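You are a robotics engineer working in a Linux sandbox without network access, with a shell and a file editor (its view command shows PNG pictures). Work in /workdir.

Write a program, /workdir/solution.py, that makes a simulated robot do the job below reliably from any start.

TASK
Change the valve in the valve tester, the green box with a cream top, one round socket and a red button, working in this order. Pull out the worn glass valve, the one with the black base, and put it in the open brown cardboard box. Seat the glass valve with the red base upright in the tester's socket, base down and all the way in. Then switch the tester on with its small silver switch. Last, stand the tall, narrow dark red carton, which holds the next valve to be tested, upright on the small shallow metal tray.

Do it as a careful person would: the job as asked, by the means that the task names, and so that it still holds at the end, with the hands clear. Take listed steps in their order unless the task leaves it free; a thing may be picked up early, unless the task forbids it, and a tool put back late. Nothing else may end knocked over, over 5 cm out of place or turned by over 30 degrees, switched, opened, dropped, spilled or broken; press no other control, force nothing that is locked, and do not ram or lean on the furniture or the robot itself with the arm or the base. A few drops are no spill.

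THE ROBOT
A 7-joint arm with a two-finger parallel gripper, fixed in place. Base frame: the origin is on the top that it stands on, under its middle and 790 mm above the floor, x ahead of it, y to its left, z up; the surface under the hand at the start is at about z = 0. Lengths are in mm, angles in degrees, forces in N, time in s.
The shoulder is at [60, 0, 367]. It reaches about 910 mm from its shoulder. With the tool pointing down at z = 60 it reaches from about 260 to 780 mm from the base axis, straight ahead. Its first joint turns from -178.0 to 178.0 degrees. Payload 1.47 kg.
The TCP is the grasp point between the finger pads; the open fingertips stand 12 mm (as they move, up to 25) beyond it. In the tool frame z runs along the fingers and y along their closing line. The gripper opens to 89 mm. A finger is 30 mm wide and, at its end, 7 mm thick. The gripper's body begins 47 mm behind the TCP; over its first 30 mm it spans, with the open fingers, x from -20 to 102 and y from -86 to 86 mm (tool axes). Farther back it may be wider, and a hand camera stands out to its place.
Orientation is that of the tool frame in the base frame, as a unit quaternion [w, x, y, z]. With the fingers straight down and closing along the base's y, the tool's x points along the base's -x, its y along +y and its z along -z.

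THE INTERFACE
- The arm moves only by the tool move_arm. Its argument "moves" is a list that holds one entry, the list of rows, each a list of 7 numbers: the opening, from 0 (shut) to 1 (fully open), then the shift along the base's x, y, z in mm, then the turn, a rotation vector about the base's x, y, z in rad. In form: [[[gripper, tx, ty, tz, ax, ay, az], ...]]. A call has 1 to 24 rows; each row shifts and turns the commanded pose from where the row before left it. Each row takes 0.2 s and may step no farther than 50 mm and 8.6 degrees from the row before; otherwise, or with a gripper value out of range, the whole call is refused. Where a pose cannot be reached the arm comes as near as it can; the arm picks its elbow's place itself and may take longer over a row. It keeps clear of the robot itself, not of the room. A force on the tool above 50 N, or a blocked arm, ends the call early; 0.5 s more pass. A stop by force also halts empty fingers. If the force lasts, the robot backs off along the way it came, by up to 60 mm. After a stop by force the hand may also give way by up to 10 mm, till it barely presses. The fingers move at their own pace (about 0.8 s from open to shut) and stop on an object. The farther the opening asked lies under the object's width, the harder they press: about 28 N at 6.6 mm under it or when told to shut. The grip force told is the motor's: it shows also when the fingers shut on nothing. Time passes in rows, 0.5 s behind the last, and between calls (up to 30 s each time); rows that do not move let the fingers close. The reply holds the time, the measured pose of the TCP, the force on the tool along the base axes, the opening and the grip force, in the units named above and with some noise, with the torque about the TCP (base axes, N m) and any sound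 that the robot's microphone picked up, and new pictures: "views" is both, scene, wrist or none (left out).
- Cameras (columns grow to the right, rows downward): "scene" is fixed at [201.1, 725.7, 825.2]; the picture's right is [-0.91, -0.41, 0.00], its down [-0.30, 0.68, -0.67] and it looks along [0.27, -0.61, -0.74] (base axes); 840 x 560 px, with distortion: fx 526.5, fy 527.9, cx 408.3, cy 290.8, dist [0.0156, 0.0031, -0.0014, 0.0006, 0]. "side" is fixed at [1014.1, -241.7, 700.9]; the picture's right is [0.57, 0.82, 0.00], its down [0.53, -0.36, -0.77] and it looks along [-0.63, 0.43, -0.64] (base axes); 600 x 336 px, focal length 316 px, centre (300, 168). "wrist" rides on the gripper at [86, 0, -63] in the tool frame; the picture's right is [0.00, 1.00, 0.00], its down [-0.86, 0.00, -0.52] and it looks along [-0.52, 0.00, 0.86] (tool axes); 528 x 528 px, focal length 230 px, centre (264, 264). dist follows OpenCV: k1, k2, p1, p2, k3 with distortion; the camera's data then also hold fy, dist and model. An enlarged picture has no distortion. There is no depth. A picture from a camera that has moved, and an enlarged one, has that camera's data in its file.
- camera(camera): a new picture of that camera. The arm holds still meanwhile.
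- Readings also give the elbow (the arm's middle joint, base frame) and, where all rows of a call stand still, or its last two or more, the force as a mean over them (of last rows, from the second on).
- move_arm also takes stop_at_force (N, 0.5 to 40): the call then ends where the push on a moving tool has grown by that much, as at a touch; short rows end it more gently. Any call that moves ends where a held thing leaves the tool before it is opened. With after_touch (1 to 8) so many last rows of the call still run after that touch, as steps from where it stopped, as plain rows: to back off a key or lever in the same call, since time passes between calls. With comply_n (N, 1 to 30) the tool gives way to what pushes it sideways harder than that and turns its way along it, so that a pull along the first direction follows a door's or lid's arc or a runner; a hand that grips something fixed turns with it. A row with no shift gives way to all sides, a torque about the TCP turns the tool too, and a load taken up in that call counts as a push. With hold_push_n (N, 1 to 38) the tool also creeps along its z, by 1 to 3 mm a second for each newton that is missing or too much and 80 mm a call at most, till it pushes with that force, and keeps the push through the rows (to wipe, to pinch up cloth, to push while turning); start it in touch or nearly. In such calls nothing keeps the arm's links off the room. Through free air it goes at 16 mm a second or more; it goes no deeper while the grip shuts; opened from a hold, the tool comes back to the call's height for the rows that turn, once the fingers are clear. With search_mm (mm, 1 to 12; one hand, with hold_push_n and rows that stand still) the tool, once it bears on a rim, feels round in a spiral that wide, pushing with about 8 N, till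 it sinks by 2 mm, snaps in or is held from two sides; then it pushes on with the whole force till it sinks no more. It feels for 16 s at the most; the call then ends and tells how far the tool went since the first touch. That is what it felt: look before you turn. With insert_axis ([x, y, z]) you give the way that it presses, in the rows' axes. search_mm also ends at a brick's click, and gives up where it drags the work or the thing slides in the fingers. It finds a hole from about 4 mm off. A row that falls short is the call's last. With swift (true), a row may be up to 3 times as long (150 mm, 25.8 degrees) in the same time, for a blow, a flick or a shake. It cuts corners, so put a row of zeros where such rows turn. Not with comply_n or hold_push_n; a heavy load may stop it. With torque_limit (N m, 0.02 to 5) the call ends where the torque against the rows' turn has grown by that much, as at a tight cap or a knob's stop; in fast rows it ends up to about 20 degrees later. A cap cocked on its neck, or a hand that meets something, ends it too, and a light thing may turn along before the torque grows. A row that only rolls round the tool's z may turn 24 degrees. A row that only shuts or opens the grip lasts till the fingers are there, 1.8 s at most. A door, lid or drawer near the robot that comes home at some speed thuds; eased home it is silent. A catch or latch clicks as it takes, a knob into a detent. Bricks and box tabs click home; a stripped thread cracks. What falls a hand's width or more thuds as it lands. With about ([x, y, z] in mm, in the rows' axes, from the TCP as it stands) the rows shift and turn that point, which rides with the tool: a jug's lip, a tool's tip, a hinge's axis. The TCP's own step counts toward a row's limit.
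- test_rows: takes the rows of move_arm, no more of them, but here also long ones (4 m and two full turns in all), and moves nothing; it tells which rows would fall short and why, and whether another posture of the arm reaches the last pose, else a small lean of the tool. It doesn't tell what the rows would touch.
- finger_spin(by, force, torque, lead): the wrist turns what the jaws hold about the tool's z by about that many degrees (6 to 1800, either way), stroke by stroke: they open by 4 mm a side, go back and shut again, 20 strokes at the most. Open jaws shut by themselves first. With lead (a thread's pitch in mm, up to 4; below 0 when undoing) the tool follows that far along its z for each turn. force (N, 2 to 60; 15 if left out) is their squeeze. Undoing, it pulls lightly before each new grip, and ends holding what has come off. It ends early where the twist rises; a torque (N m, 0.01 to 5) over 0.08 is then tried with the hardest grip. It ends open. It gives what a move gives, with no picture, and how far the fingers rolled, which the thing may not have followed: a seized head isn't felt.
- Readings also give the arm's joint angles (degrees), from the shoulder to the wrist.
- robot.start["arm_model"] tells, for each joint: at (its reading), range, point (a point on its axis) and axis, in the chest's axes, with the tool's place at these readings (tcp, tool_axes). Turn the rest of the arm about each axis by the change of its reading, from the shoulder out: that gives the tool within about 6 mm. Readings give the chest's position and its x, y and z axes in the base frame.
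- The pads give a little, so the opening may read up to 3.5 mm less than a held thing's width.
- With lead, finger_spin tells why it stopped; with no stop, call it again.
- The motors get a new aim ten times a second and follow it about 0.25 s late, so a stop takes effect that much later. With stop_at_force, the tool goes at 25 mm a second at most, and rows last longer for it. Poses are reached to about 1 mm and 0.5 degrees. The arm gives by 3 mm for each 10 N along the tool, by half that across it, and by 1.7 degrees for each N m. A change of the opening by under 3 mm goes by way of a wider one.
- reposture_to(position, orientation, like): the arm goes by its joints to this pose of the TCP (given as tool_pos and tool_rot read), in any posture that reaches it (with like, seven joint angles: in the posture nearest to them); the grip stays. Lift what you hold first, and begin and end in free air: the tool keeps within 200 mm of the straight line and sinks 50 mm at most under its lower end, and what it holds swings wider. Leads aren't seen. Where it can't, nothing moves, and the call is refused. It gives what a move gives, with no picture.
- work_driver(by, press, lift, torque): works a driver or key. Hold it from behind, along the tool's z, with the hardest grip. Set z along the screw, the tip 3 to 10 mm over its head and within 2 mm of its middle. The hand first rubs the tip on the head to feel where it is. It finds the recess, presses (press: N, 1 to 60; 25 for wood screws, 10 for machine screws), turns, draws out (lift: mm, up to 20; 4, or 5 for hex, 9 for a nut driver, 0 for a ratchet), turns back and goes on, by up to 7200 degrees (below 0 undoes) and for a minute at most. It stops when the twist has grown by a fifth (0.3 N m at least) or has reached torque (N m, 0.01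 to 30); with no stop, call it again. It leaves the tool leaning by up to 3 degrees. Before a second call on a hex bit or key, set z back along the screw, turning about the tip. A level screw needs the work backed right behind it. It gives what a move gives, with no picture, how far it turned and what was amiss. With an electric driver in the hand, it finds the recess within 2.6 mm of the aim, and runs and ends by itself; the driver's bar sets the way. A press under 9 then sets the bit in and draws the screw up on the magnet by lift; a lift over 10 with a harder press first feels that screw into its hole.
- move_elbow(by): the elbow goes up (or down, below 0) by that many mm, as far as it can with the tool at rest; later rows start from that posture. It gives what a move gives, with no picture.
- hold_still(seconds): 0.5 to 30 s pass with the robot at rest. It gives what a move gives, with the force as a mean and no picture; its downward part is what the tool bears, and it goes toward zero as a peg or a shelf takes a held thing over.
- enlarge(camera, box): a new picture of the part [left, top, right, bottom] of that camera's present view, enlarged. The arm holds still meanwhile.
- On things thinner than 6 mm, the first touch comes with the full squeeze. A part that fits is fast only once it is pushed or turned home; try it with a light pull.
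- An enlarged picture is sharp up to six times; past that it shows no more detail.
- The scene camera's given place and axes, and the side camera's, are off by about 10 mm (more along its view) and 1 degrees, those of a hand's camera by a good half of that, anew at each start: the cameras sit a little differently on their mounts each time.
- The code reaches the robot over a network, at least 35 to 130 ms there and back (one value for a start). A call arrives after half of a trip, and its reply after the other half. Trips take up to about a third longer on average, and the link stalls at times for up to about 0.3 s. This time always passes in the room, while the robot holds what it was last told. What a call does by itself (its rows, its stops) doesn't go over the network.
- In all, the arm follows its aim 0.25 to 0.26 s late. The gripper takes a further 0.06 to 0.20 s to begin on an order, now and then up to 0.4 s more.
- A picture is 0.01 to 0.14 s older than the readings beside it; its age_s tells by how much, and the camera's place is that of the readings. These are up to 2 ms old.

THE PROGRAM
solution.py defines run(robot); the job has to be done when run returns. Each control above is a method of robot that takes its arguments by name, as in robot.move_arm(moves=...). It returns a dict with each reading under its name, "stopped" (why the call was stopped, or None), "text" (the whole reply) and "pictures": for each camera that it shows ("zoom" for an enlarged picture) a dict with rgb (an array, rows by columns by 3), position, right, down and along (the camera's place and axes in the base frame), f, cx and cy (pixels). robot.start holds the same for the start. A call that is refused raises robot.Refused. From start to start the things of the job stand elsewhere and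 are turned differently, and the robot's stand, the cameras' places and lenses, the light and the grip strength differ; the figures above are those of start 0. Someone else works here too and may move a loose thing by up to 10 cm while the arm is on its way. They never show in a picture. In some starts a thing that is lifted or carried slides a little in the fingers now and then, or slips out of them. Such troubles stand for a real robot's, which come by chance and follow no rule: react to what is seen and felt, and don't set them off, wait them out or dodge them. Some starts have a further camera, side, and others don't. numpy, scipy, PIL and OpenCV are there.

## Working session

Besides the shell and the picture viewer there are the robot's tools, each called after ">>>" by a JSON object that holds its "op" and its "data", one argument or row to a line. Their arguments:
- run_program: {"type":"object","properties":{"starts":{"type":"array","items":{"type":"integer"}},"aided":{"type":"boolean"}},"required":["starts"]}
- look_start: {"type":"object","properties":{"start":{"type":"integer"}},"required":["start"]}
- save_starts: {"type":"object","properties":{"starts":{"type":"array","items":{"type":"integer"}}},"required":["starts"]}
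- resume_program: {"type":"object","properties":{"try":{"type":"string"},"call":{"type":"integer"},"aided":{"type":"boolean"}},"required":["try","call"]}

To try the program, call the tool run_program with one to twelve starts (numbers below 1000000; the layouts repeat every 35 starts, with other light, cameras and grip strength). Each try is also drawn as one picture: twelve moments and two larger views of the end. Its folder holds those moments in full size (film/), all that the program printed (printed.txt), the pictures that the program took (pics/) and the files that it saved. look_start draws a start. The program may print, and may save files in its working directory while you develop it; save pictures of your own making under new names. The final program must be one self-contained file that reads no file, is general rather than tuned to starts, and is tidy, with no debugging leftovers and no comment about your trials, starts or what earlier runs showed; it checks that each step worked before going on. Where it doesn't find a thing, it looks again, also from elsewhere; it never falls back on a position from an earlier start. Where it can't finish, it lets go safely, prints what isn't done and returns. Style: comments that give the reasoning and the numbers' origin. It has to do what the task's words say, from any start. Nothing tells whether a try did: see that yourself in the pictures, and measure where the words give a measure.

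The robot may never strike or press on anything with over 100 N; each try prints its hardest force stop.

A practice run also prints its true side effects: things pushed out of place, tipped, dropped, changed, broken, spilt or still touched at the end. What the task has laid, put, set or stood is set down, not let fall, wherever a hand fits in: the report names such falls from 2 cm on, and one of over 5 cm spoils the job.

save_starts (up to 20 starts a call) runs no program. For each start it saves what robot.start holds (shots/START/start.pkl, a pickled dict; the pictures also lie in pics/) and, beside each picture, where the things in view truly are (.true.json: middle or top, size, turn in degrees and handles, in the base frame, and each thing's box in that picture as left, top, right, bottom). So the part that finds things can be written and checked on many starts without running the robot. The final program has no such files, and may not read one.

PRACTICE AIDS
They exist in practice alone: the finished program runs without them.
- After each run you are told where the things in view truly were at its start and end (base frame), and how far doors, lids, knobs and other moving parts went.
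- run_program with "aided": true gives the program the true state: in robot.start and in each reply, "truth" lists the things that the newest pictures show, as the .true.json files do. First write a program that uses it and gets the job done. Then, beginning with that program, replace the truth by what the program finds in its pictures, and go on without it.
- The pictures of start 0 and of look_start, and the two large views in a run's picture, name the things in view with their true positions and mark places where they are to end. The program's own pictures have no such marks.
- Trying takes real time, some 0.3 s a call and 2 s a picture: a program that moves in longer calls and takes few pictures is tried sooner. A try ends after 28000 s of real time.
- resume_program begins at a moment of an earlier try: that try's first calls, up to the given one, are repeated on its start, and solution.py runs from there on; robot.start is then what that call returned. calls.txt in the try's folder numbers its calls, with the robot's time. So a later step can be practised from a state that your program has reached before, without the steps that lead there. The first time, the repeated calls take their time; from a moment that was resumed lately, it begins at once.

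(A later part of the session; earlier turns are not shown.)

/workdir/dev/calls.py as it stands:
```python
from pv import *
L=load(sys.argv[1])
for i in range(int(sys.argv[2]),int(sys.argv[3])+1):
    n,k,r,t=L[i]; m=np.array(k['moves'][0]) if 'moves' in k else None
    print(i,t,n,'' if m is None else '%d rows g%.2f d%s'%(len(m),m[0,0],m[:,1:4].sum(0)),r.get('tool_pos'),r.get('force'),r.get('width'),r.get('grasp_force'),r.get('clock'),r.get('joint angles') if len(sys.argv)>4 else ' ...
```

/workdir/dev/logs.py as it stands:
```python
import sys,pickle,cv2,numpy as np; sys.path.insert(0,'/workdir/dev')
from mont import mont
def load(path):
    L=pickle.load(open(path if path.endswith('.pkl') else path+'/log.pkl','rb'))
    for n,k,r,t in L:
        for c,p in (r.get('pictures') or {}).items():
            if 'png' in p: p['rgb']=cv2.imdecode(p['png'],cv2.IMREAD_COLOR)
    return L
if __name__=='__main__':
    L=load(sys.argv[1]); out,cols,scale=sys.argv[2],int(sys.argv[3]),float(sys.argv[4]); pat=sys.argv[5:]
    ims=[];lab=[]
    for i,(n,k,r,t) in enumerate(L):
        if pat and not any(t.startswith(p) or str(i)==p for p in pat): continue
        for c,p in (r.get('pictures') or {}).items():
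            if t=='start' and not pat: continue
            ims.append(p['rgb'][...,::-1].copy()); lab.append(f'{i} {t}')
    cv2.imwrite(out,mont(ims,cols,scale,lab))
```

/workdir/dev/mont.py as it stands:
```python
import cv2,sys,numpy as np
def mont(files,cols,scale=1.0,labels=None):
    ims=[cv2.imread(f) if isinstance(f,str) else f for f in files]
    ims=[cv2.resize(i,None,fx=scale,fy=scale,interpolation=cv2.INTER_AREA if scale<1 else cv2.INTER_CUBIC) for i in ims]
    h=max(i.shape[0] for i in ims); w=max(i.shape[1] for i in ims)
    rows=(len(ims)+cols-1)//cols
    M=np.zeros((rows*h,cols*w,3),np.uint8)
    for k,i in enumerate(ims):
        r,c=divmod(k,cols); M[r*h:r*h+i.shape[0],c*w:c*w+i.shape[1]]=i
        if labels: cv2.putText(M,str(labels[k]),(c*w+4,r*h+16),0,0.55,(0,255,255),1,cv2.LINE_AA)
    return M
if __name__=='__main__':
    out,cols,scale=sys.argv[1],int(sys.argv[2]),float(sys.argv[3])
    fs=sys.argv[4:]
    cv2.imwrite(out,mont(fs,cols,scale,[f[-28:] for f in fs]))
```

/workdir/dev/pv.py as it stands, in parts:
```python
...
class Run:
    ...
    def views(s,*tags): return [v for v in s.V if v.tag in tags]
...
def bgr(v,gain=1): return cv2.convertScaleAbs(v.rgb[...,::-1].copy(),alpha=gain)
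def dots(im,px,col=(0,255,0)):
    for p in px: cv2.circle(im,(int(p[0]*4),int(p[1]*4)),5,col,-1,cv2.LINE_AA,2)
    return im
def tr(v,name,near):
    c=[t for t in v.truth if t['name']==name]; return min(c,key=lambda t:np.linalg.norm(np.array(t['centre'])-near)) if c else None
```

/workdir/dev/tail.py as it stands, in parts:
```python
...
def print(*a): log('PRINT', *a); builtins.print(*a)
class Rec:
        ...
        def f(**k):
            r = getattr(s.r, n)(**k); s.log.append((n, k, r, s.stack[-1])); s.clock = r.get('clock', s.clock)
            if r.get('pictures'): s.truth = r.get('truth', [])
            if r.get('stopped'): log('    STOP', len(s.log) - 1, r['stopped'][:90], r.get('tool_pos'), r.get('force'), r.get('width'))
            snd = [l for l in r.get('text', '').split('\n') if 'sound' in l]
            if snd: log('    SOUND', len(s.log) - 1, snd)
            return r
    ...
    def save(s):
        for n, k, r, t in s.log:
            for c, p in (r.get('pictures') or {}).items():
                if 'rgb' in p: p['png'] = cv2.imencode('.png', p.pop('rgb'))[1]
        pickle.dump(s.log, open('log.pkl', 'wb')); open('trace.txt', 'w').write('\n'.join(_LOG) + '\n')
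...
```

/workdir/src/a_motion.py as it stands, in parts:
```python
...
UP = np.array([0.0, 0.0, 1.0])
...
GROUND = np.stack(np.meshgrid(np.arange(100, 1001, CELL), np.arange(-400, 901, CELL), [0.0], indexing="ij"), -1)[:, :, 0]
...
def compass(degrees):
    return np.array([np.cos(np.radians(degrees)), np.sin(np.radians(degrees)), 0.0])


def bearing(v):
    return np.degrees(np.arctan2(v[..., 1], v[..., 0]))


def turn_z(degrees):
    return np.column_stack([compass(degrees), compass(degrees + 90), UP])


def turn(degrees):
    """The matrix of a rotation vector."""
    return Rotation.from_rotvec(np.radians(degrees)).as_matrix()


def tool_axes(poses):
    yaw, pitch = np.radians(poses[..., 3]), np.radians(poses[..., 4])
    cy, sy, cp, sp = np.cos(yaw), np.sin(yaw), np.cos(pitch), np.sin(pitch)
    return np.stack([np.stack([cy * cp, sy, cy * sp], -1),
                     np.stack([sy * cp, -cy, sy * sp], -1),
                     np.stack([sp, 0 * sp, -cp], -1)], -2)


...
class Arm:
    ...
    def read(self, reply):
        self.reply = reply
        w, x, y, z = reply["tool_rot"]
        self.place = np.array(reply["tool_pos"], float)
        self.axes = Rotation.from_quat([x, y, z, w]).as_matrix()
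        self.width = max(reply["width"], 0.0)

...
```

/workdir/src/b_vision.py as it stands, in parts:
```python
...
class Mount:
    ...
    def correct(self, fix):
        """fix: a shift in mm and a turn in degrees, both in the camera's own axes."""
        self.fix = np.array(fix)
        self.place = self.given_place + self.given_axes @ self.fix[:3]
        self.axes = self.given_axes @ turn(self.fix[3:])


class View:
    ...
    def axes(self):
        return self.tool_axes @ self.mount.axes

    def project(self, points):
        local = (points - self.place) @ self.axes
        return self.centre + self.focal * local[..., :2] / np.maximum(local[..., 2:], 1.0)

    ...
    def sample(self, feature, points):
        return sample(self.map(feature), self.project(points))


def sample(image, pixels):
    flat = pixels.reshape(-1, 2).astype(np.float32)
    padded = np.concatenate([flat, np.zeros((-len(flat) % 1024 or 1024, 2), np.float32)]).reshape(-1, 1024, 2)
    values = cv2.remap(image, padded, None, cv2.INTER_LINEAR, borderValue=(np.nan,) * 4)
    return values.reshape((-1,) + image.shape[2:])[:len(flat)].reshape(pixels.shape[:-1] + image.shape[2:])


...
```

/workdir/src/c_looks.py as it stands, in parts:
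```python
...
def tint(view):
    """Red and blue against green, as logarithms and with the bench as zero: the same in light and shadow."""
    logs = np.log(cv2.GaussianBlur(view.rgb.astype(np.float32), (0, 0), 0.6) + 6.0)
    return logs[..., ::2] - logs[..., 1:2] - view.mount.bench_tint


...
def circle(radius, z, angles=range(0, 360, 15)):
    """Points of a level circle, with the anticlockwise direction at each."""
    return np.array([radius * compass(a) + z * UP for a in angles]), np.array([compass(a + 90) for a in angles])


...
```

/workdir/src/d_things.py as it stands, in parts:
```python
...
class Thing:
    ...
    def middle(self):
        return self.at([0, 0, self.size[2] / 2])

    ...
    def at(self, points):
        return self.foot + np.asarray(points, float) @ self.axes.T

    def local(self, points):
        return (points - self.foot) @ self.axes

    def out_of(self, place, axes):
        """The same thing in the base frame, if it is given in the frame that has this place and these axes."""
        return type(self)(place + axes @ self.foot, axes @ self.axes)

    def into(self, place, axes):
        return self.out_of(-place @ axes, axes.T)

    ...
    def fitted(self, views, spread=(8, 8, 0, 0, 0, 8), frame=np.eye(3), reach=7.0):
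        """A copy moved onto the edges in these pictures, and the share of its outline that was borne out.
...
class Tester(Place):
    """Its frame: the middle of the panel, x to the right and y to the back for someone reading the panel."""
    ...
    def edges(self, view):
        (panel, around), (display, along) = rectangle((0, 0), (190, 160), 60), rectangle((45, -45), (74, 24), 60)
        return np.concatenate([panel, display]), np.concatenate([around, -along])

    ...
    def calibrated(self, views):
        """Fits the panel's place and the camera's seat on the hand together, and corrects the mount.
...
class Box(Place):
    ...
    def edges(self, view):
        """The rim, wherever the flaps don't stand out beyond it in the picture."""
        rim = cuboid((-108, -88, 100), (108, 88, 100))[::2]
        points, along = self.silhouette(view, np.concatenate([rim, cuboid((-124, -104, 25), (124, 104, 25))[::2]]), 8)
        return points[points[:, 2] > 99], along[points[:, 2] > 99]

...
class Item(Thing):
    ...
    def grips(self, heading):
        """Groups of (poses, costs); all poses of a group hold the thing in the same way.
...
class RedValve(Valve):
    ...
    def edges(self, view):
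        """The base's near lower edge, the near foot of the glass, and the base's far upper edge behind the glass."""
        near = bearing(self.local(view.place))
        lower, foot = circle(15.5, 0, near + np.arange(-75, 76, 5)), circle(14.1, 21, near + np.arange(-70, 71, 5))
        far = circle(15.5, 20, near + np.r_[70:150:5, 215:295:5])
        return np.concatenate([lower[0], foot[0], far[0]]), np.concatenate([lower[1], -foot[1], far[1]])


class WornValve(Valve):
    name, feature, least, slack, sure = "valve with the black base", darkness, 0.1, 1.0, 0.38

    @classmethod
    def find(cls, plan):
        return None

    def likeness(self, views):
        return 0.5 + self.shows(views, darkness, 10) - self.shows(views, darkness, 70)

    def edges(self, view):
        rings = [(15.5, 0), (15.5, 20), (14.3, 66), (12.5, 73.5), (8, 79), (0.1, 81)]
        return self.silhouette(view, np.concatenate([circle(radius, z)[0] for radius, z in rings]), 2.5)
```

```bash
cd /workdir; grep -v "^      fit" runs/011_start5/trace.txt | cut -c1-230 | head -60; echo; grep -v "^      fit" runs/011_start1/trace.txt | cut -c1-230 | tail -22
```

```text
HOOK 456 (<class '<run_path>.WornValve'>, 0.5, 0)
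[33-32 t66 c9.2] recognise(Box, Plan) -> Box[453.7 473.8   0. ] y14 t0 err[-2.3  1.8  0. ] tt0 
[33-32 t66 c13.0] recognise(Tray, Plan) -> Tray[689.6 161.2   0. ] y138 t0 err[-1.4  0.2  0. ] tt0 
[33-32 t66 c2.4] recognise(Carton, Plan) -> Carton[589.2  17.4   0. ] y10 t0 err[ 0.2 -0.6 -0.5] tt0 
[33-32 t66 c2.2] recognise(RedValve, Plan) -> RedValve[518.3 203.4   0. ] y-2 t0 err[ 1.3 -1.6 -0.5] tt0 
[33-32 t66 c0.8] recognise(WornValve, Plan) -> WornValve[732. -53.  64.] y0 t0 err[-0.   0.  -0.5] tt0 
[1-32 t66 c73.7] survey(0) -> True 
[33-32 t66 c0.3] plan_take(WornValve[732. -53.  64.] y0 t0, Box[453.7 473.8   0. ] y14 t0) -> (3.67, [732.  -53.  117.  -44.5  10. ]) 
[34-34 t100 c0.1] confirm(Tester) -> [-0.2 -0.2  0. ] 
[33-44 t113 c0.3] take(WornValve, [732.  -53.  117.  -44.5  10. ]) -> None 
PRINT Trying again: there is no clear way for the arm
[45-44 t113 c0.0] back_off() -> None 
[46-46 t122 c0.1] confirm(Box) -> [0.3 0.7 0. ] 
    STOP 50 stopped in row 12: the force on the tool changed by as much as was asked; the commanded po [448.3, 474.0, 58.7] [-0.7, -0.7, 0.8] 28.2
[48-51 t131 c0.0] lower([448.3 472.9  59.1  60.6   9.9], Box[454.  474.5   0. ] y15 t0) -> True [ 0.2  1.2 -0.4] gap 22
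[45-53 t134 c0.6] put(Box[453.7 473.8   0. ] y14 t0) -> None 
[54-53 t134 c0.5] plan_take(RedValve[518.3 203.4   0. ] y-2 t0, Tester[735.3 -14.2   0. ] y-135 t0) -> (12.51, [518.3 203.4  53.   33.9 -10. ]) 
[55-56 t137 c0.1] confirm(RedValve) -> [-1.9  1.   0. ] 
[61-62 t144 c0.1] confirm(RedValve) -> [-0.4 -0.2  0. ] 
[54-67 t150 c0.3] take(RedValve, [518.3 203.4  53.   33.9 -10. ]) -> None 
[69-69 t156 c0.1] confirm(Tester) -> [0.  0.4 0. ] 
      grip first 0.67 best 0.70 RedValve[736.9 -49.9 133.1] y-167 t4 err[ 6.9  6.3 -6.5] tt0
[70-71 t157 c2.0] check_grip() -> None RedValve[736.9 -49.9 133.1] y-167 t4 err[ 6.9  6.3 -6.5] tt0
    STOP 74 stopped in row 3: the force on the tool changed by as much as was asked; the commanded pos [732.2, -63.3, 126.8] [1.1, -0.2, 0.7] 27.7
[73-75 t167 c0.0] lower([732.5 -62.1 118.1 -84.5 -14.6], Tester[735.3 -13.9   0. ] y-135 t0) -> False [-0.3 -1.1  8.7] gap 17
      grip first 0.74 best 0.78 RedValve[731.  -49.6 130.1] y-117 t3 err[-1.2 15.6 -9.5] tt5
[77-78 t169 c2.0] check_grip() -> None RedValve[731.  -49.6 130.1] y-117 t3 err[-1.2 15.6 -9.5] tt5
    STOP 84 stopped in row 3: the force on the tool changed by as much as was asked; the commanded pos [730.4, -69.4, 127.1] [0.1, 0.0, -0.4] 27.7
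[80-85 t180 c0.0] lower([730.4 -68.7 121.3 -94.5 -17.9], Tester[735.3 -13.9   0. ] y-135 t0) -> True [-0.  -0.6  5.8] gap 21
[88-89 t183 c0.2] confirm(RedValve) -> ! 
[68-89 t183 c4.5] put(Tester[735.3 -14.2   0. ] y-135 t0) -> ! 
PRINT Trying again: the valve with the red base is no longer where it was
[90-90 t185 c0.0] back_off() -> None 
[101-100 t199 c3.4] recognise(RedValve, Plan) -> RedValve[734.7 -24.9  75.5] y0 t90 err[-1.8 -8.3  0.5] tt91 
[101-100 t199 c0.1] plan_take(RedValve[734.7 -24.9  75.5] y0 t90, Bench[743.2  14.7   0. ] y0 t0) -> (inf, None) 
PRINT Trying again: the hand has no room to take the valve with the red base
[101-100 t199 c0.0] back_off() -> None 
[111-110 t220 c3.3] recognise(RedValve, Plan) -> RedValve[731.1 -27.6  75.5] y0 t90 err[ -2.1 -11.8   0.5] tt91 
[111-110 t220 c0.1] plan_take(RedValve[731.1 -27.6  75.5] y0 t90, Bench[742.9  11.2   0. ] y0 t0) -> (inf, None) 
PRINT Trying again: the hand has no room to take the valve with the red base
[111-110 t220 c0.0] back_off() -> None 
[121-120 t240 c3.9] recognise(RedValve, Plan) -> RedValve[735.4 -25.3  75.5] y0 t90 err[-2.2 -8.5  0.5] tt91 
[121-120 t240 c0.1] plan_take(RedValve[735.4 -25.3  75.5] y0 t90, Bench[742.8  14.5   0. ] y0 t0) -> (inf, None) 
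PRINT Trying again: the hand has no room to take the valve with the red base
[121-120 t240 c0.0] back_off() -> None 
[131-130 t261 c3.4] recognise(RedValve, Plan) -> RedValve[732.2 -26.   75.5] y0 t90 err[-2.6 -9.8  0.5] tt91 
[131-130 t261 c0.1] plan_take(RedValve[732.2 -26.   75.5] y0 t90, Bench[742.4  13.2   0. ] y0 t0) -> (inf, None) 
PRINT Trying again: the hand has no room to take the valve with the red base
[131-130 t261 c0.0] back_off() -> None 
[141-140 t281 c3.6] recognise(RedValve, Plan) -> RedValve[734.2 -24.6  75.5] y0 t90 err[-3.1 -7.9  0.5] tt91 
[141-140 t281 c0.1] plan_take(RedValve[734.2 -24.6  75.5] y0 t90, Bench[741.9  15.1   0. ] y0 t0) -> (inf, None) 
PRINT Trying again: the hand has no room to take the valve with the red base
[141-140 t281 c0.0] back_off() -> None 
[151-150 t303 c4.0] recognise(RedValve, Plan) -> RedValve[729.9 -26.8  75.5] y0 t90 err[ -1.9 -11.5   0.5] tt91 
[151-150 t303 c0.1] plan_take(RedValve[729.9 -26.8  75.5] y0 t90, Bench[743.1  11.5   0. ] y0 t0) -> (inf, None) 
PRINT Trying again: the hand has no room to take the valve with the red base
[151-150 t303 c0.0] back_off() -> None 
[161-160 t323 c4.0] recognise(RedValve, Plan) -> RedValve[732.9 -26.   75.5] y0 t90 err[-2.7 -9.7  0.5] tt91 
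[161-160 t323 c0.1] plan_take(RedValve[732.9 -26.   75.5] y0 t90, Bench[742.3  13.3   0. ] y0 t0) -> (inf, None) 
PRINT Trying again: the hand has no room to take the valve with the red base

[76-77 t166 c0.1] confirm(RedValve) -> [0.4 0.4 0. ] 
[65-77 t166 c2.6] put(Tester[735.6 -15.1   0. ] y-135 t0) -> None 
[79-79 t170 c0.1] confirm(Tester) -> [-0.8  0.6  0. ] 
      display 1.65
[78-88 t187 c0.3] switch_on(0) -> True 
[89-88 t187 c0.2] plan_take(Carton[593.6 221.7   0. ] y32 t0, Tray[689.5 161.6   0. ] y138 t0) -> (1.58, [593.6 221.7  67.   31.6  10. ]) 
[90-90 t190 c0.1] confirm(Carton) -> [-0.3 -0.2  0. ] 
[95-95 t198 c0.1] confirm(Carton) -> [ 0.  -0.3  0. ] 
[89-99 t203 c0.3] take(Carton, [593.6 221.7  67.   31.6  10. ]) -> None 
[101-101 t206 c0.1] confirm(Tray) -> [ 1.6 -0.2  0. ] 
      grip first 0.67 best 0.67 Carton[687.2 159.   92.6] y44 t0 err[-0.9 -0.9 -0.9] tt0
[102-102 t207 c1.8] check_grip() -> None Carton[687.9 159.7  93.7] y44 t0 err[-0.1 -0.1  0.2] tt0
    STOP 106 stopped in row 3: the force on the tool changed by as much as was asked; the commanded pos [690.8, 163.2, 69.8] [-0.1, -0.1, 0.5] 37.8
[104-107 t216 c0.0] lower([691.4 161.6  69.8  44.3  10.1], Tray[691.1 161.3   0. ] y138 t0) -> True [0.  1.3 0.3] gap 28
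[110-110 t220 c0.1] confirm(Carton) -> ! 
[100-110 t220 c2.3] put(Tray[689.5 161.6   0. ] y138 t0) -> ! 
PRINT Trying again: the dark red carton is no longer where it was
[111-112 t223 c0.0] back_off() -> None 
[123-122 t234 c1.9] recognise(Carton, Plan) -> Carton[692.1 163.2   0. ] y45 t0 err[ 1.1  0.2 -2.5] tt0 
[123-122 t234 c0.0] back_off() -> None 
PRINT All steps are done.
real 634 clock 234
```

View /workdir/runs/011_start5/film.png

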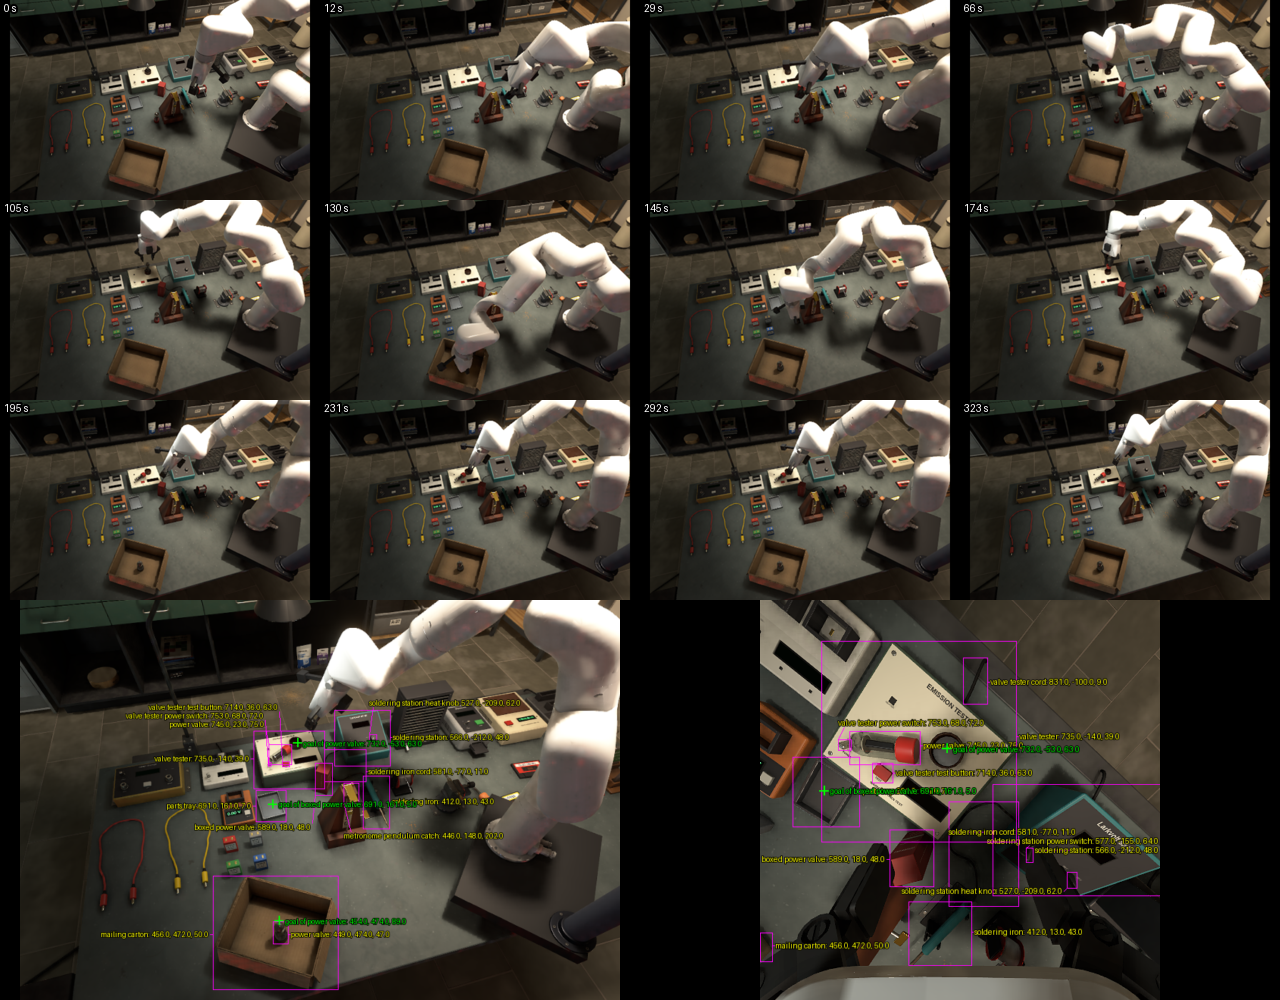

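```bash
cd /workdir; python3 dev/logs.py runs/011_start5 tmp/m1.png 3 0.8 56 62 69 71 78 89; python3 dev/calls.py runs/011_start5 62 90 | cut -c1-200; cat dev/inhand.py; python3 dev/inhand.py runs/011_start5
```

```text
62 confirm_RedValve enlarge  None None None None None  
63 take_RedValve move_arm 1 rows g0.61 d[-0.4 -0.2  0. ] [515.9, 205.4, 53.4] [0.5, -1.1, -0.5] 53.8 0.1 145.1  
64 take_RedValve move_arm 2 rows g0.61 d[ 0.1 -1.1 -0.4] [515.7, 204.0, 53.7] [-0.1, 0.5, 0.2] 53.8 0.1 146.1  
65 take_RedValve move_arm 1 rows g0.00 d[0. 0. 0.] [515.8, 203.9, 53.6] [0.3, -0.8, 0.4] 28.0 26.5 147.4  
66 take_RedValve move_arm 2 rows g0.00 d[0. 0. 0.] [515.8, 203.9, 53.6] [-0.2, 0.2, -0.4] 28.0 26.9 148.4  
67 take_RedValve move_arm 6 rows g0.00 d[ 0.  0. 70.] [514.4, 203.0, 123.6] [0.2, -0.1, 0.8] 28.0 27.1 150.2  
68 put move_arm 23 rows g0.00 d[ 216.  -257.1   64.6] [733.0, -53.6, 187.9] [-1.0, -0.5, -0.2] 27.7 26.6 155.4  
69 confirm_Tester move_arm 2 rows g0.00 d[0. 0. 0.] [733.0, -53.6, 187.7] [-0.6, -0.4, -0.6] 27.7 26.8 156.3  
70 check_grip move_arm 2 rows g0.00 d[0. 0. 0.] [733.0, -53.6, 187.7] [0.1, 0.0, 0.2] 27.7 27.3 157.4  
71 check_grip enlarge  None None None None None  
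72 put move_arm 7 rows g0.00 d[ 0.6 -9.2  0.5] [732.0, -63.9, 189.1] [0.1, -0.4, -0.1] 27.7 26.9 161.6  
73 lower move_arm 5 rows g0.00 d[  0.   0. -48.] [732.6, -62.5, 141.4] [0.3, -0.4, 0.1] 27.7 26.9 164.1  
74 lower move_arm 5 rows g0.00 d[  0.   0. -42.] [732.2, -63.3, 126.8] [1.1, -0.2, 0.7] 27.7 26.9 165.6  stopped in row 3: the force on the tool 
75 lower move_arm 2 rows g0.00 d[0. 0. 0.] [732.2, -63.2, 126.8] [-0.5, -1.0, 0.9] 27.7 27.2 166.6  
76 put move_arm 4 rows g0.00 d[ 0.3  1.2 61.3] [731.9, -62.4, 187.9] [0.8, 0.1, 0.1] 27.7 26.9 167.9  
77 check_grip move_arm 2 rows g0.00 d[0. 0. 0.] [732.2, -62.4, 188.1] [-0.5, 0.6, -0.5] 27.7 26.2 168.9  
78 check_grip enlarge  None None None None None  
79 put move_arm 2 rows g0.00 d[-2.1 -6.5  3.2] [730.1, -68.7, 190.4] [-0.1, -0.2, -0.4] 27.7 26.6 171.9  
80 lower move_arm 5 rows g0.00 d[  0.   0. -48.] [730.6, -68.0, 142.1] [-0.3, 0.2, -0.7] 27.7 27.0 174.4  
81 lower move_arm 2 rows g0.00 d[-0.2 -0.7  1.2] [730.7, -69.4, 143.9] [0.0, 0.1, -0.3] 27.7 27.2 175.3  
82 lower move_arm 2 rows g0.00 d[-0.3  0.7 -0.6] [730.3, -68.0, 143.0] [-0.9, -0.1, 0.1] 27.7 27.2 176.3  
83 lower move_arm 2 rows g0.00 d[ 0.1 -0.7  0.3] [730.4, -68.7, 143.8] [0.5, 0.8, -0.1] 27.7 26.2 177.3  
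84 lower move_arm 5 rows g0.00 d[  0.   0. -42.] [730.4, -69.4, 127.1] [0.1, 0.0, -0.4] 27.7 26.7 178.9  stopped in row 3: the force on the tool 
85 lower move_arm 2 rows g0.00 d[0. 0. 0.] [730.4, -69.3, 127.1] [-0.3, -0.5, 0.1] 27.7 26.6 179.8  
86 put move_arm 1 rows g0.54 d[0. 0. 0.] [730.4, -69.3, 127.0] [-0.2, 0.9, -0.3] 47.7 0.0 181.0  
87 put move_arm 4 rows g0.54 d[ 0.   0.7 64.2] [730.2, -68.1, 191.0] [0.5, 0.0, -0.7] 47.7 0.0 182.3  
88 confirm_RedValve move_arm 2 rows g0.54 d[0. 0. 0.] [730.2, -68.1, 190.5] [1.0, 0.6, 0.8] 47.7 0.0 183.3  
89 confirm_RedValve enlarge  None None None None None  
90 back_off move_arm 1 rows g1.00 d[0. 0. 0.] [730.5, -68.3, 190.5] [0.3, 0.0, 0.5] 88.6 0.0 184.9  
from pv import *
for path in sys.argv[1:]:
    L=load(path); print(path)
    for i,(n,k,r,t) in enumerate(L):
        if 'tool_pos' in r: p=np.array(r['tool_pos']); w,x,y,z=r['tool_rot']; R=Rotation.from_quat([x,y,z,w]).as_matrix(); wd=r['width']
        if r.get('pictures') and r.get('truth'):
            c=[u for u in r['truth'] if 'power valve' in u['name'] and np.linalg.norm(np.array(u['centre'])-p)<60]
            for u in c: print('  ',i,t,u['name'][:5],R.T@(np.array(u['centre'])-p),'dz %.1f'%(u['centre'][2]-p[2]),'tilt',u['tilt'],'w',wd)
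        if r.get('stopped'): print('  ',i,t,'STOP',p,r['force'],wd)
runs/011_start5
   46 confirm_Box power [-2.9 -0.  12.3] dz -12.6 tilt 0 w 28.2
   50 lower STOP [448.3 474.   58.7] [-0.7, -0.7, 0.8] 28.2
   62 confirm_RedValve power [ 2.9  1.  12.1] dz -12.4 tilt 0 w 53.8
   69 confirm_Tester power [2.3 0.4 7.4] dz -7.7 tilt 0 w 27.7
   71 check_grip power [2.3 0.4 7.4] dz -7.7 tilt 0 w 27.7
   74 lower STOP [732.2 -63.3 126.8] [1.1, -0.2, 0.7] 27.7
   78 check_grip power [2.6 0.3 7.7] dz -8.1 tilt 5 w 27.7
   84 lower STOP [730.4 -69.4 127.1] [0.1, 0.0, -0.4] 27.7
```

View /workdir/tmp/m1.png

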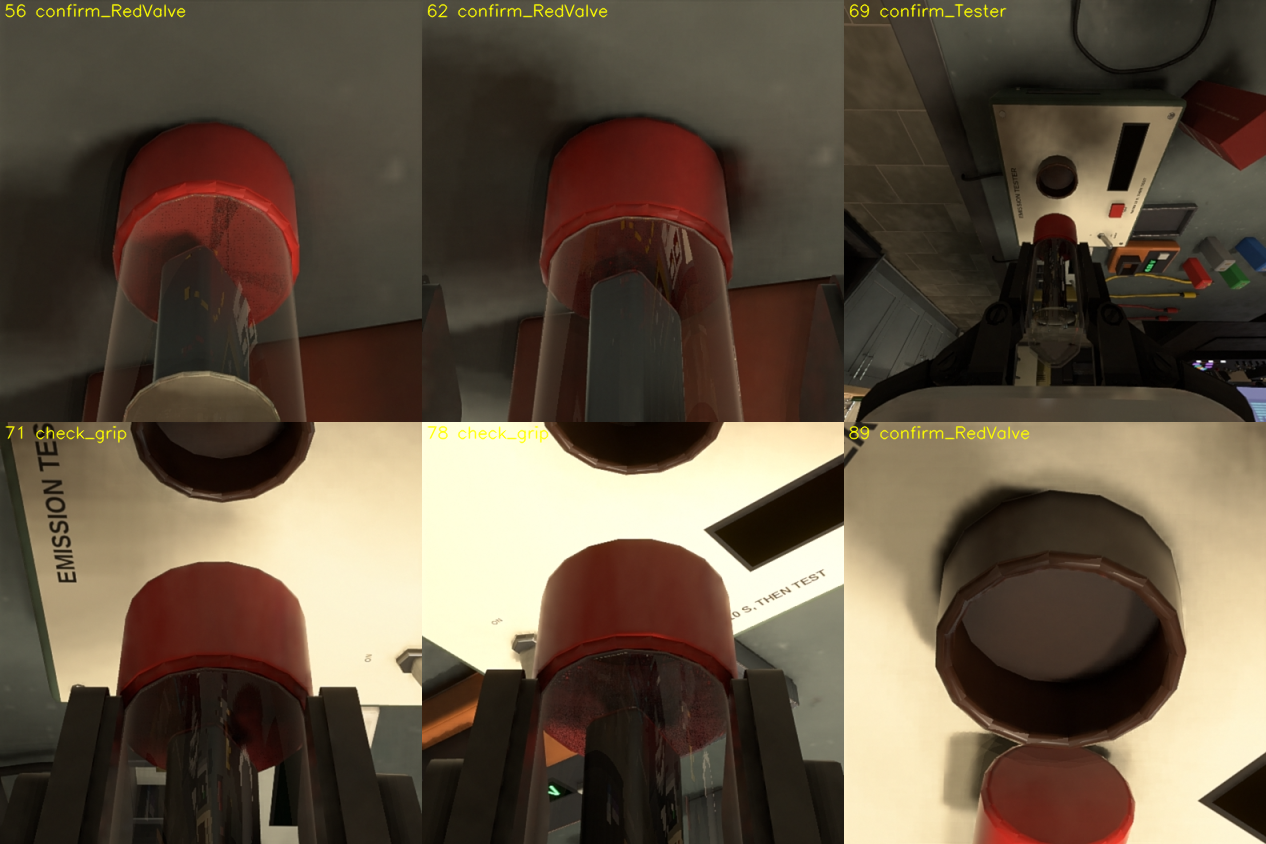

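```bash
cd /workdir; cat > dev/t_grip.py <<'E'
"""replays check_grip on logged pictures: collects (view, believed-in-hand, truth-in-hand)"""
from pv import *
import re
def setup(path):
    r=Run(path); f=f'/workdir/tmp/cal_{r.name}.npy'
    sv=r.views('survey')
    r.mount.bench_tint=np.zeros(2)
    r.mount.bench_tint=np.nanmedian([sample(tint(v),v.project(GROUND[40:130:2,80:190:2])) for v in sv[:12]],(0,1,2))
    if os.path.exists(f): r.mount.correct(np.load(f))
    else:
        t=Tester([*r.panel[:2],0],turn_z(r.panel[2])); t=t.calibrated(sv[:12]); t.calibrated(sv[:12]+r.views('look_from')[:3]); np.save(f,r.mount.fix)
    for v in r.V: v.maps.clear()
    return r
def cases(r,kind):
    name={RedValve:'power valve',Carton:'boxed power valve'}[kind]; out=[]; ref=None
    for v in r.V:
        u=tr(v,name,v.tool_place)
        if u is None or np.linalg.norm(np.array(u['centre'])-v.tool_place)>60: continue
        if v.tag=='confirm_'+kind.__name__: ref=(v,u)
        if v.tag=='check_grip' and ref: out.append((v,u,ref))
    return out
if __name__=='__main__':
    data=[]
    for p in sys.argv[1:]:
        r=setup(p)
        for kind in (RedValve,Carton):
            for v,u,ref in cases(r,kind):
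                v.maps.clear(); ref[0].maps.clear(); data.append((r.name,kind.__name__,v,u,ref))
                print(r.name,kind.__name__,v.i,v.tool_axes.T@(np.array(u['centre'])-v.tool_place),u['tilt'],'ref',ref[0].tool_axes.T@(np.array(ref[1]['centre'])-ref[0].tool_place),'pitch %.0f'%np.degrees(np.arcsin(v.tool_axes[2,0])),u.keys() if len(data)==1 else '')
E
cd dev; time python3 t_grip.py ../runs/008_* ../runs/009_* ../runs/011_*
```

```text
008_start3 RedValve 83 [-3.4  0.2 21.9] 0 ref [-2.  -1.9 20.9] pitch 10 dict_keys(['name', 'centre', 'size', 'yaw', 'tilt', 'foot_top_z'])
008_start3 Carton 138 [-3.4 -0.2 18.6] 0 ref [-2.  -0.  19.9] pitch 11 
009_start10 RedValve 74 [-2.1  0.3 11.9] 0 ref [-1.3 -1.2 12.3] pitch 10 
009_start10 Carton 111 [-3.6  0.1 19.7] 0 ref [-3.4  0.5 17.8] pitch 9 
009_start12 RedValve 73 [-0.9 -0.2  7.8] 0 ref [-2.  -0.5 11.7] pitch 10 
009_start12 Carton 109 [-0.8  0.2 20.2] 0 ref [ 0.1 -1.1 18.7] pitch -0 
009_start14 RedValve 72 [-1.8 -0.3 13.1] 0 ref [ 0.  -1.4 11.6] pitch 10 
009_start14 Carton 108 [-2.2 -0.6 19.7] 0 ref [-3.2 -1.6 18.1] pitch 10 
009_start2 RedValve 69 [-1.7  0.2 11.3] 0 ref [-2.1  0.  10.9] pitch 10 
009_start2 Carton 112 [-6.4 -0.4 32.4] 5 ref [-4.  -0.9 17.7] pitch 10 
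009_start6 RedValve 71 [-1.1 -0.2 12.3] 0 ref [-2.2 -2.6 11.4] pitch 10 
009_start6 Carton 109 [-3.9 -0.1 20.5] 0 ref [-3.2  0.1 19.6] pitch 10 
009_start8 RedValve 71 [-1.7 -0.4 10.4] 0 ref [-0.4  0.6 12.6] pitch 10 
009_start8 Carton 111 [-4.8  0.1 19.5] 0 ref [-3.8 -1.2 18. ] pitch 10 
011_start1 RedValve 68 [-2.9 -0.3 21.4] 0 ref [-2.7 -0.7 20.8] pitch 10 
011_start1 Carton 102 [-3.8  0.  20. ] 0 ref [-3.7 -1.  19.4] pitch 10 
011_start11 RedValve 72 [-2.8 -0.  16.8] 0 ref [-2.7 -0.6 19.3] pitch 10 
011_start11 Carton 112 [ 0.1 -0.1 24.2] 0 ref [ 0.9 -1.7 18.4] pitch 0 
011_start13 RedValve 68 [-1.9  0.1 10. ] 1 ref [-0.8  0.2 10.3] pitch 11 
011_start13 Carton 105 [ 0.4 -0.3 19.8] 0 ref [-0.1  0.1 19.3] pitch -0 
011_start5 RedValve 71 [2.3 0.4 7.4] 0 ref [ 2.9  1.  12.1] pitch -10 
011_start5 RedValve 78 [2.6 0.3 7.7] 5 ref [ 2.9  1.  12.1] pitch -15 
011_start9 RedValve 70 [-3.1 -0.4 21. ] 0 ref [-3.3  0.3 20.1] pitch 10 
011_start9 Carton 108 [-3. -0. 19.] 0 ref [-4.1 -0.3 19.1] pitch 10 
real	1m1.527s
user	1m13.117s
sys	0m1.966s
```

```bash
cd /workdir/dev; cat > t_grip2.py <<'E'
from t_grip import *
import pickle
D=[]
for p in sorted(glob.glob('../runs/00[89]_*')+glob.glob('../runs/01[1-9]_*')):
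    r=setup(p)
    for kind in (RedValve,Carton):
        for v,u,ref in cases(r,kind): D.append((r.name,kind.__name__,v,u,ref))
for d in D: d[2].maps.clear(); d[4][0].maps.clear()
pickle.dump(D,open('/workdir/tmp/grips.pkl','wb'))
E
python3 t_grip2.py; cat > t_grip3.py <<'E'
from pv import *
D=pickle.load(open('/workdir/tmp/grips.pkl','rb')); ims=[];lab=[]
for name,kn,v,u,(rv,ru) in D:
    if kn!='RedValve': continue
    t0=RedValve(np.array(ru['centre'])-[0,0,40.5],np.eye(3)); t0.foot[2]=0
    t0,s0=t0.fitted([rv]); held=t0.into(rv.tool_place,rv.tool_axes); held.foot[1]-=held.middle[1]
    fits=[]
    for slide in (0,8,-8,16,-16,24):
        for swing in (0,-10,10):
            g=held.out_of(v.tool_place-slide*UP,v.tool_axes@turn([0,swing,0])); fits.append(g.fitted([v],(10,2,10,0,10,0),v.tool_axes))
    seen,share=max(fits,key=lambda f:f[1]); c=np.array(u['centre'])
    tf=RedValve(c-[0,0,41],np.eye(3)); free,sf=tf.fitted([v],(2,2,2,0,1,0),v.tool_axes)
    print(name,v.i,'%.2f'%share,'mid err',turn_z(bearing(v.tool_axes[:,1])+90).T@(seen.middle-c),'tilt %.0f'%np.degrees(np.arccos(seen.axes[2,2])),'| first %.2f'%fits[0][1],turn_z(bearing(v.tool_axes[:,1])+90).T@(fits[0][0].middle-c),'| fromtruth %.2f'%sf,free.middle-c)
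    im=bgr(v,1.3); dots(im,v.project(seen.at(seen.edges(v)[0]))); dots(im,v.project(tf.at(tf.edges(v)[0])),(255,128,0)); ims.append(im); lab.append(name)
cv2.imwrite('/workdir/tmp/m1.png',mont(ims[-6:],3,0.9,lab[-6:]))
E
python3 t_grip3.py
```

```text
008_start3 83 0.98 mid err [-0.6  0.1 -0.6] tilt 1 | first 0.96 [-0.6  0.2 -0.6] | fromtruth 0.98 [-0.6 -0.  -0.6]
009_start10 74 0.96 mid err [-1.   0.2 -1.3] tilt 0 | first 0.94 [-1.   0.2 -1.2] | fromtruth 0.94 [-0.6  0.8 -1.2]
009_start12 73 0.76 mid err [-0.7 -0.4 -0.6] tilt 0 | first 0.73 [-0.7 -0.4 -0.5] | fromtruth 0.73 [-0.9  0.2 -0.7]
009_start14 72 0.98 mid err [-0.9 -0.5 -0.2] tilt 0 | first 0.98 [-0.9 -0.5 -0.2] | fromtruth 0.96 [-0.9 -0.3 -0.2]
009_start2 69 0.98 mid err [-0.1 -0.2 -0.7] tilt 1 | first 0.98 [-0.1 -0.2 -0.7] | fromtruth 0.98 [-0.2 -0.  -0.7]
009_start6 71 0.95 mid err [-1.2 -0.3 -0.6] tilt 1 | first 0.91 [-1.3 -0.4 -0.7] | fromtruth 0.89 [-1.3 -0.4 -0.6]
009_start8 71 0.86 mid err [-0.7 -0.8 -0.4] tilt 1 | first 0.86 [-0.7 -0.8 -0.5] | fromtruth 0.84 [-0.9 -0.  -0.4]
011_start1 68 0.98 mid err [-0.8 -0.5 -0.2] tilt 1 | first 0.98 [-0.8 -0.5 -0.1] | fromtruth 0.98 [-0.8 -0.6 -0.1]
011_start11 72 0.98 mid err [-1.  -0.2 -0.4] tilt 1 | first 0.98 [-1.  -0.2 -0.4] | fromtruth 0.98 [-1.   0.1 -0.4]
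011_start13 68 0.86 mid err [-0.7 -0.  -1. ] tilt 0 | first 0.86 [-0.7 -0.  -1. ] | fromtruth 0.86 [-0.5  0.5 -1. ]
011_start5 71 0.70 mid err [-7.7  0.6 -5.1] tilt 3 | first 0.67 [-1.9  0.5 -0.4] | fromtruth 0.67 [ 1.7  1.  -0.4]
011_start5 78 0.80 mid err [-15.6   0.3  -9.5] tilt 3 | first 0.72 [-2.1  0.3  0.1] | fromtruth 0.70 [0.  2.1 0.1]
011_start9 70 0.98 mid err [-1.  -0.4 -0.7] tilt 1 | first 0.96 [-1.  -0.4 -0.7] | fromtruth 0.98 [-1.  -0.3 -0.7]
```

View /workdir/tmp/m1.png

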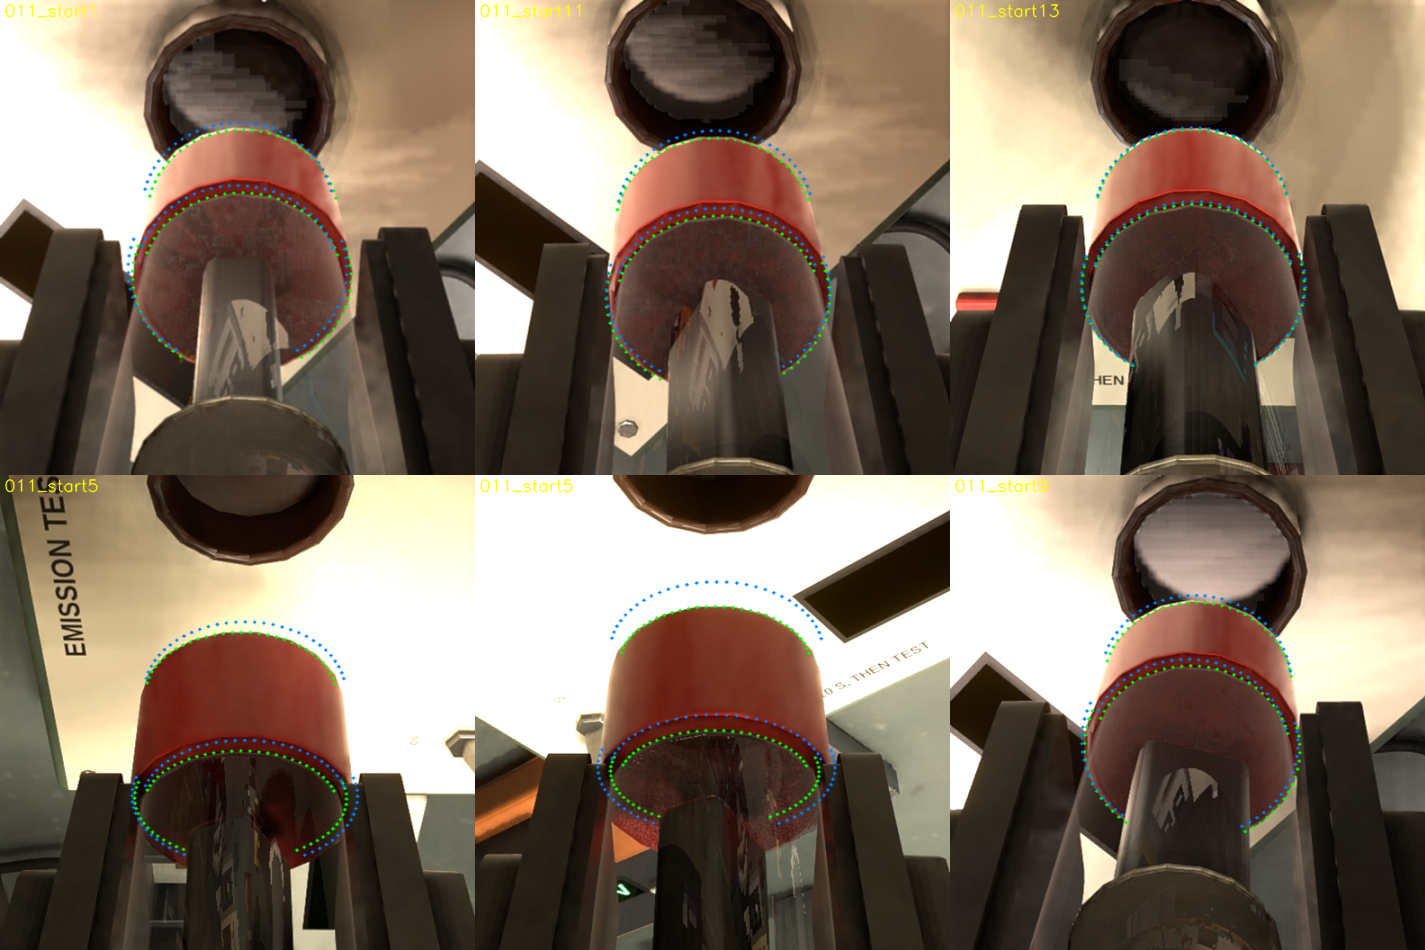

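```bash
cd /workdir; python3 - <<'E'
p='src/d_things.py'; s=open(p).read()
a=s.index('        """The base\'s near lower edge'); b=s.index('class WornValve')
s=s[:a]+'''        """The base's near lower edge, the near foot of the glass, the base's far upper edge and its two sides.

        The sides give its width in the picture, and so its distance.
        """
        eye = self.local(view.place)
        near, graze = bearing(eye), np.degrees(np.arccos(15.5 / max(15.5, np.hypot(*eye[:2]))))
        lower, foot = circle(15.5, 0, near + np.arange(-75, 76, 5)), circle(14.1, 21, near + np.arange(-70, 71, 5))
        lines = [lower, (foot[0], -foot[1]), circle(15.5, 20, near + np.r_[70:150:5, 215:295:5])]
        for side in (-1, 1) if graze > 60 else ():
            points = 15.4 * compass(near + side * graze) + np.arange(1, 20)[:, None] * UP
            lines.append((points, np.tile(side * UP, (len(points), 1))))
        return tuple(np.concatenate(part) for part in zip(*lines))


'''+s[b:]
open(p,'w').write(s)
E
cd dev; python3 t_grip3.py
```

```text
008_start3 83 0.98 mid err [-0.5  0.1 -0.3] tilt 1 | first 0.98 [-0.5  0.1 -0.3] | fromtruth 0.98 [-0.5 -0.1 -0.3]
009_start10 74 0.94 mid err [-1.   0.3 -1.3] tilt 0 | first 0.91 [-1.1  0.3 -1.3] | fromtruth 0.93 [-0.6  0.9 -1.3]
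009_start12 73 0.84 mid err [-1.3 -0.5 -1.4] tilt 0 | first 0.84 [-1.2 -0.5 -1.3] | fromtruth 0.84 [-1.3  0.4 -1.3]
009_start14 72 0.98 mid err [-0.7 -0.6  0.2] tilt 0 | first 0.98 [-0.7 -0.6  0.1] | fromtruth 0.96 [-0.8 -0.4  0.1]
009_start2 69 0.95 mid err [-0.2 -0.2 -0.9] tilt 1 | first 0.95 [-0.2 -0.2 -0.8] | fromtruth 0.94 [-0.3 -0.  -0.8]
009_start6 71 0.96 mid err [-1.6 -0.5 -1.3] tilt 1 | first 0.95 [-1.6 -0.5 -1.4] | fromtruth 0.92 [-1.8 -0.6 -1.5]
009_start8 71 0.90 mid err [-0.7 -0.8 -0.4] tilt 0 | first 0.85 [-0.8 -0.9 -0.5] | fromtruth 0.88 [-1.1 -0.1 -0.5]
011_start1 68 0.98 mid err [-0.9 -0.5 -0.4] tilt 1 | first 0.96 [-0.9 -0.5 -0.4] | fromtruth 0.96 [-0.9 -0.6 -0.4]
011_start11 72 0.98 mid err [-0.7 -0.2  0. ] tilt 1 | first 0.98 [-0.8 -0.1  0. ] | fromtruth 0.98 [-0.7  0.1  0. ]
011_start13 68 0.91 mid err [-0.7 -0.1 -0.9] tilt 0 | first 0.90 [-0.7 -0.1 -1. ] | fromtruth 0.90 [-0.6  0.5 -1. ]
011_start5 71 0.80 mid err [-1.7  0.6 -0.1] tilt 0 | first 0.78 [-1.7  0.6 -0.1] | fromtruth 0.78 [ 1.5  0.7 -0. ]
011_start5 78 0.80 mid err [-1.6  0.3  0.5] tilt 5 | first 0.79 [-1.6  0.3  0.5] | fromtruth 0.76 [0.1 1.7 0.5]
011_start9 70 0.94 mid err [-1.  -0.4 -0.6] tilt 0 | first 0.93 [-1.  -0.4 -0.6] | fromtruth 0.94 [-1.  -0.2 -0.6]
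```

```bash
cd /workdir; sed -i 's/points = 15.4 \* compass/points = 15.3 * compass/' src/d_things.py; cd dev; cat > t_conf2.py <<'E'
from t_grip import *
ims=[];lab=[]
for p in sorted(glob.glob('../runs/00[89]_*')+glob.glob('../runs/011_*')):
    r=setup(p); o=[]
    for v in r.V:
        for kind,name in ((RedValve,'power valve'),(Carton,'boxed power valve')):
            if v.tag=='confirm_'+kind.__name__:
                u=tr(v,name,v.tool_place); c=np.array(u['centre']); 
                if u['tilt']>20: continue
                z=0 if c[2]<48.5 else (64 if kind is RedValve else 2)
                t=kind([*c[:2],z],turn_z(u['yaw'])); s,sh=t.fitted([v]); o.append('%s%d %.2f %s'%(name[0],z,sh,(s.foot-t.foot)[:2]))
                if kind is Carton and z==2 and len(ims)<8: im=bgr(v,1.5); dots(im,v.project(s.at(s.edges(v)[0]))); ims.append(im[100:450,90:440]); lab.append('%s %.2f'%(r.name,sh))
    print(r.name,' | '.join(o))
cv2.imwrite('/workdir/tmp/m1.png',mont(ims,4,1,lab))
E
python3 t_conf2.py; grep -B1 "confirm(Carton) -> !" ../runs/011_start1/trace.txt
```

```text
008_start3 p0 0.88 [-0.9 -0.5] | p0 0.90 [-1.1 -0.3] | p64 0.61 [-0.9 -0.2] | b0 0.97 [0.6 0.1] | b0 0.97 [-0.2  0.3] | b2 0.42 [-2.6 -0.6]
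009_start10 p0 0.93 [-0.7  0.3] | p0 0.98 [-0.9  0.3] | p64 0.83 [-0.5  0.2] | b0 0.87 [ 0.6 -0.1] | b0 0.96 [0.7 0.1] | b2 0.35 [-1.1 -0.8]
009_start12 p0 0.94 [-0.2 -0.5] | p0 0.96 [-0.6 -0.9] | p64 0.71 [-0.1  0.8] | b0 0.97 [-0.4  0.6] | b0 0.97 [-0.3  0.5] | b2 0.61 [-0.3 -0.3]
009_start14 p0 0.91 [-0.9  0.6] | p0 0.94 [-1.2  0.7] | p64 0.77 [-0.4  0.3] | b0 0.94 [ 0.1 -0.9] | b0 0.90 [-0.1 -1. ] | b2 0.56 [ 0.4 -0.2]
009_start2 p0 0.96 [ 0.  -0.1] | p0 0.98 [ 0.5 -0.2] | p64 0.66 [-0.1  0.2] | b0 0.97 [-0.5 -0.5] | b0 0.91 [-0.4 -0.6] | b2 0.71 [ 0.1 -0.2]
009_start6 p0 0.92 [-0.2 -0.2] | p0 0.96 [-0.5 -0.4] | p64 0.80 [-0.4 -0.2] | b0 0.95 [-0.1 -0.3] | b0 0.92 [-0.2 -0.5] | b2 0.56 [-0.5  0.2]
009_start8 p0 0.90 [-0.7 -0.1] | p0 0.96 [-1.   0.1] | p64 0.68 [-0.5 -0.1] | b0 0.72 [-0.5 -0.3] | b0 0.95 [-0.1 -0.4] | b2 0.57 [-0.3  0.4]
011_start1 p0 0.90 [ 0.1 -0. ] | p0 0.98 [ 0.2 -0. ] | p64 0.70 [-0.8 -0.3] | b0 0.80 [ 0.3 -0.4] | b0 0.75 [ 0.3 -0.7] | b2 0.41 [-1.2 -2. ]
011_start11 p0 0.94 [-0.3 -0.7] | p0 0.98 [-0.6 -0.9] | p64 0.79 [-0.2  0.2] | b0 0.97 [-0.6  0. ] | b0 0.87 [-0.5  0.3] | b2 0.62 [-0.4  0.4]
011_start13 p0 0.95 [-0.3 -0.4] | p0 0.96 [-0.6 -0.2] | p64 0.81 [-0.5  0.5] | b0 0.69 [-0.4 -0.1] | b0 0.88 [-0.7 -0. ] | b2 0.59 [-0.1 -0.8]
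011_start5 p0 0.98 [-0.6 -0.6] | p0 0.98 [-1.  -0.8]
011_start7 p0 0.93 [ 0.  -0.1] | p0 0.98 [-0.1 -0.5]
011_start9 p0 0.91 [0.1 0.3] | p0 0.96 [-0.1 -0.2] | p64 0.68 [-0.7  0.2] | b0 0.94 [ 0.3 -0.4] | b0 0.88 [-0.2 -0.5] | b2 0.84 [-0.8 -0.6]
      fit 0.43 Carton[690.  160.8   2.1] y46 t0 err[-1.1 -2.1 -0.4] tt0
[110-110 t220 c0.1] confirm(Carton) -> ! 
```

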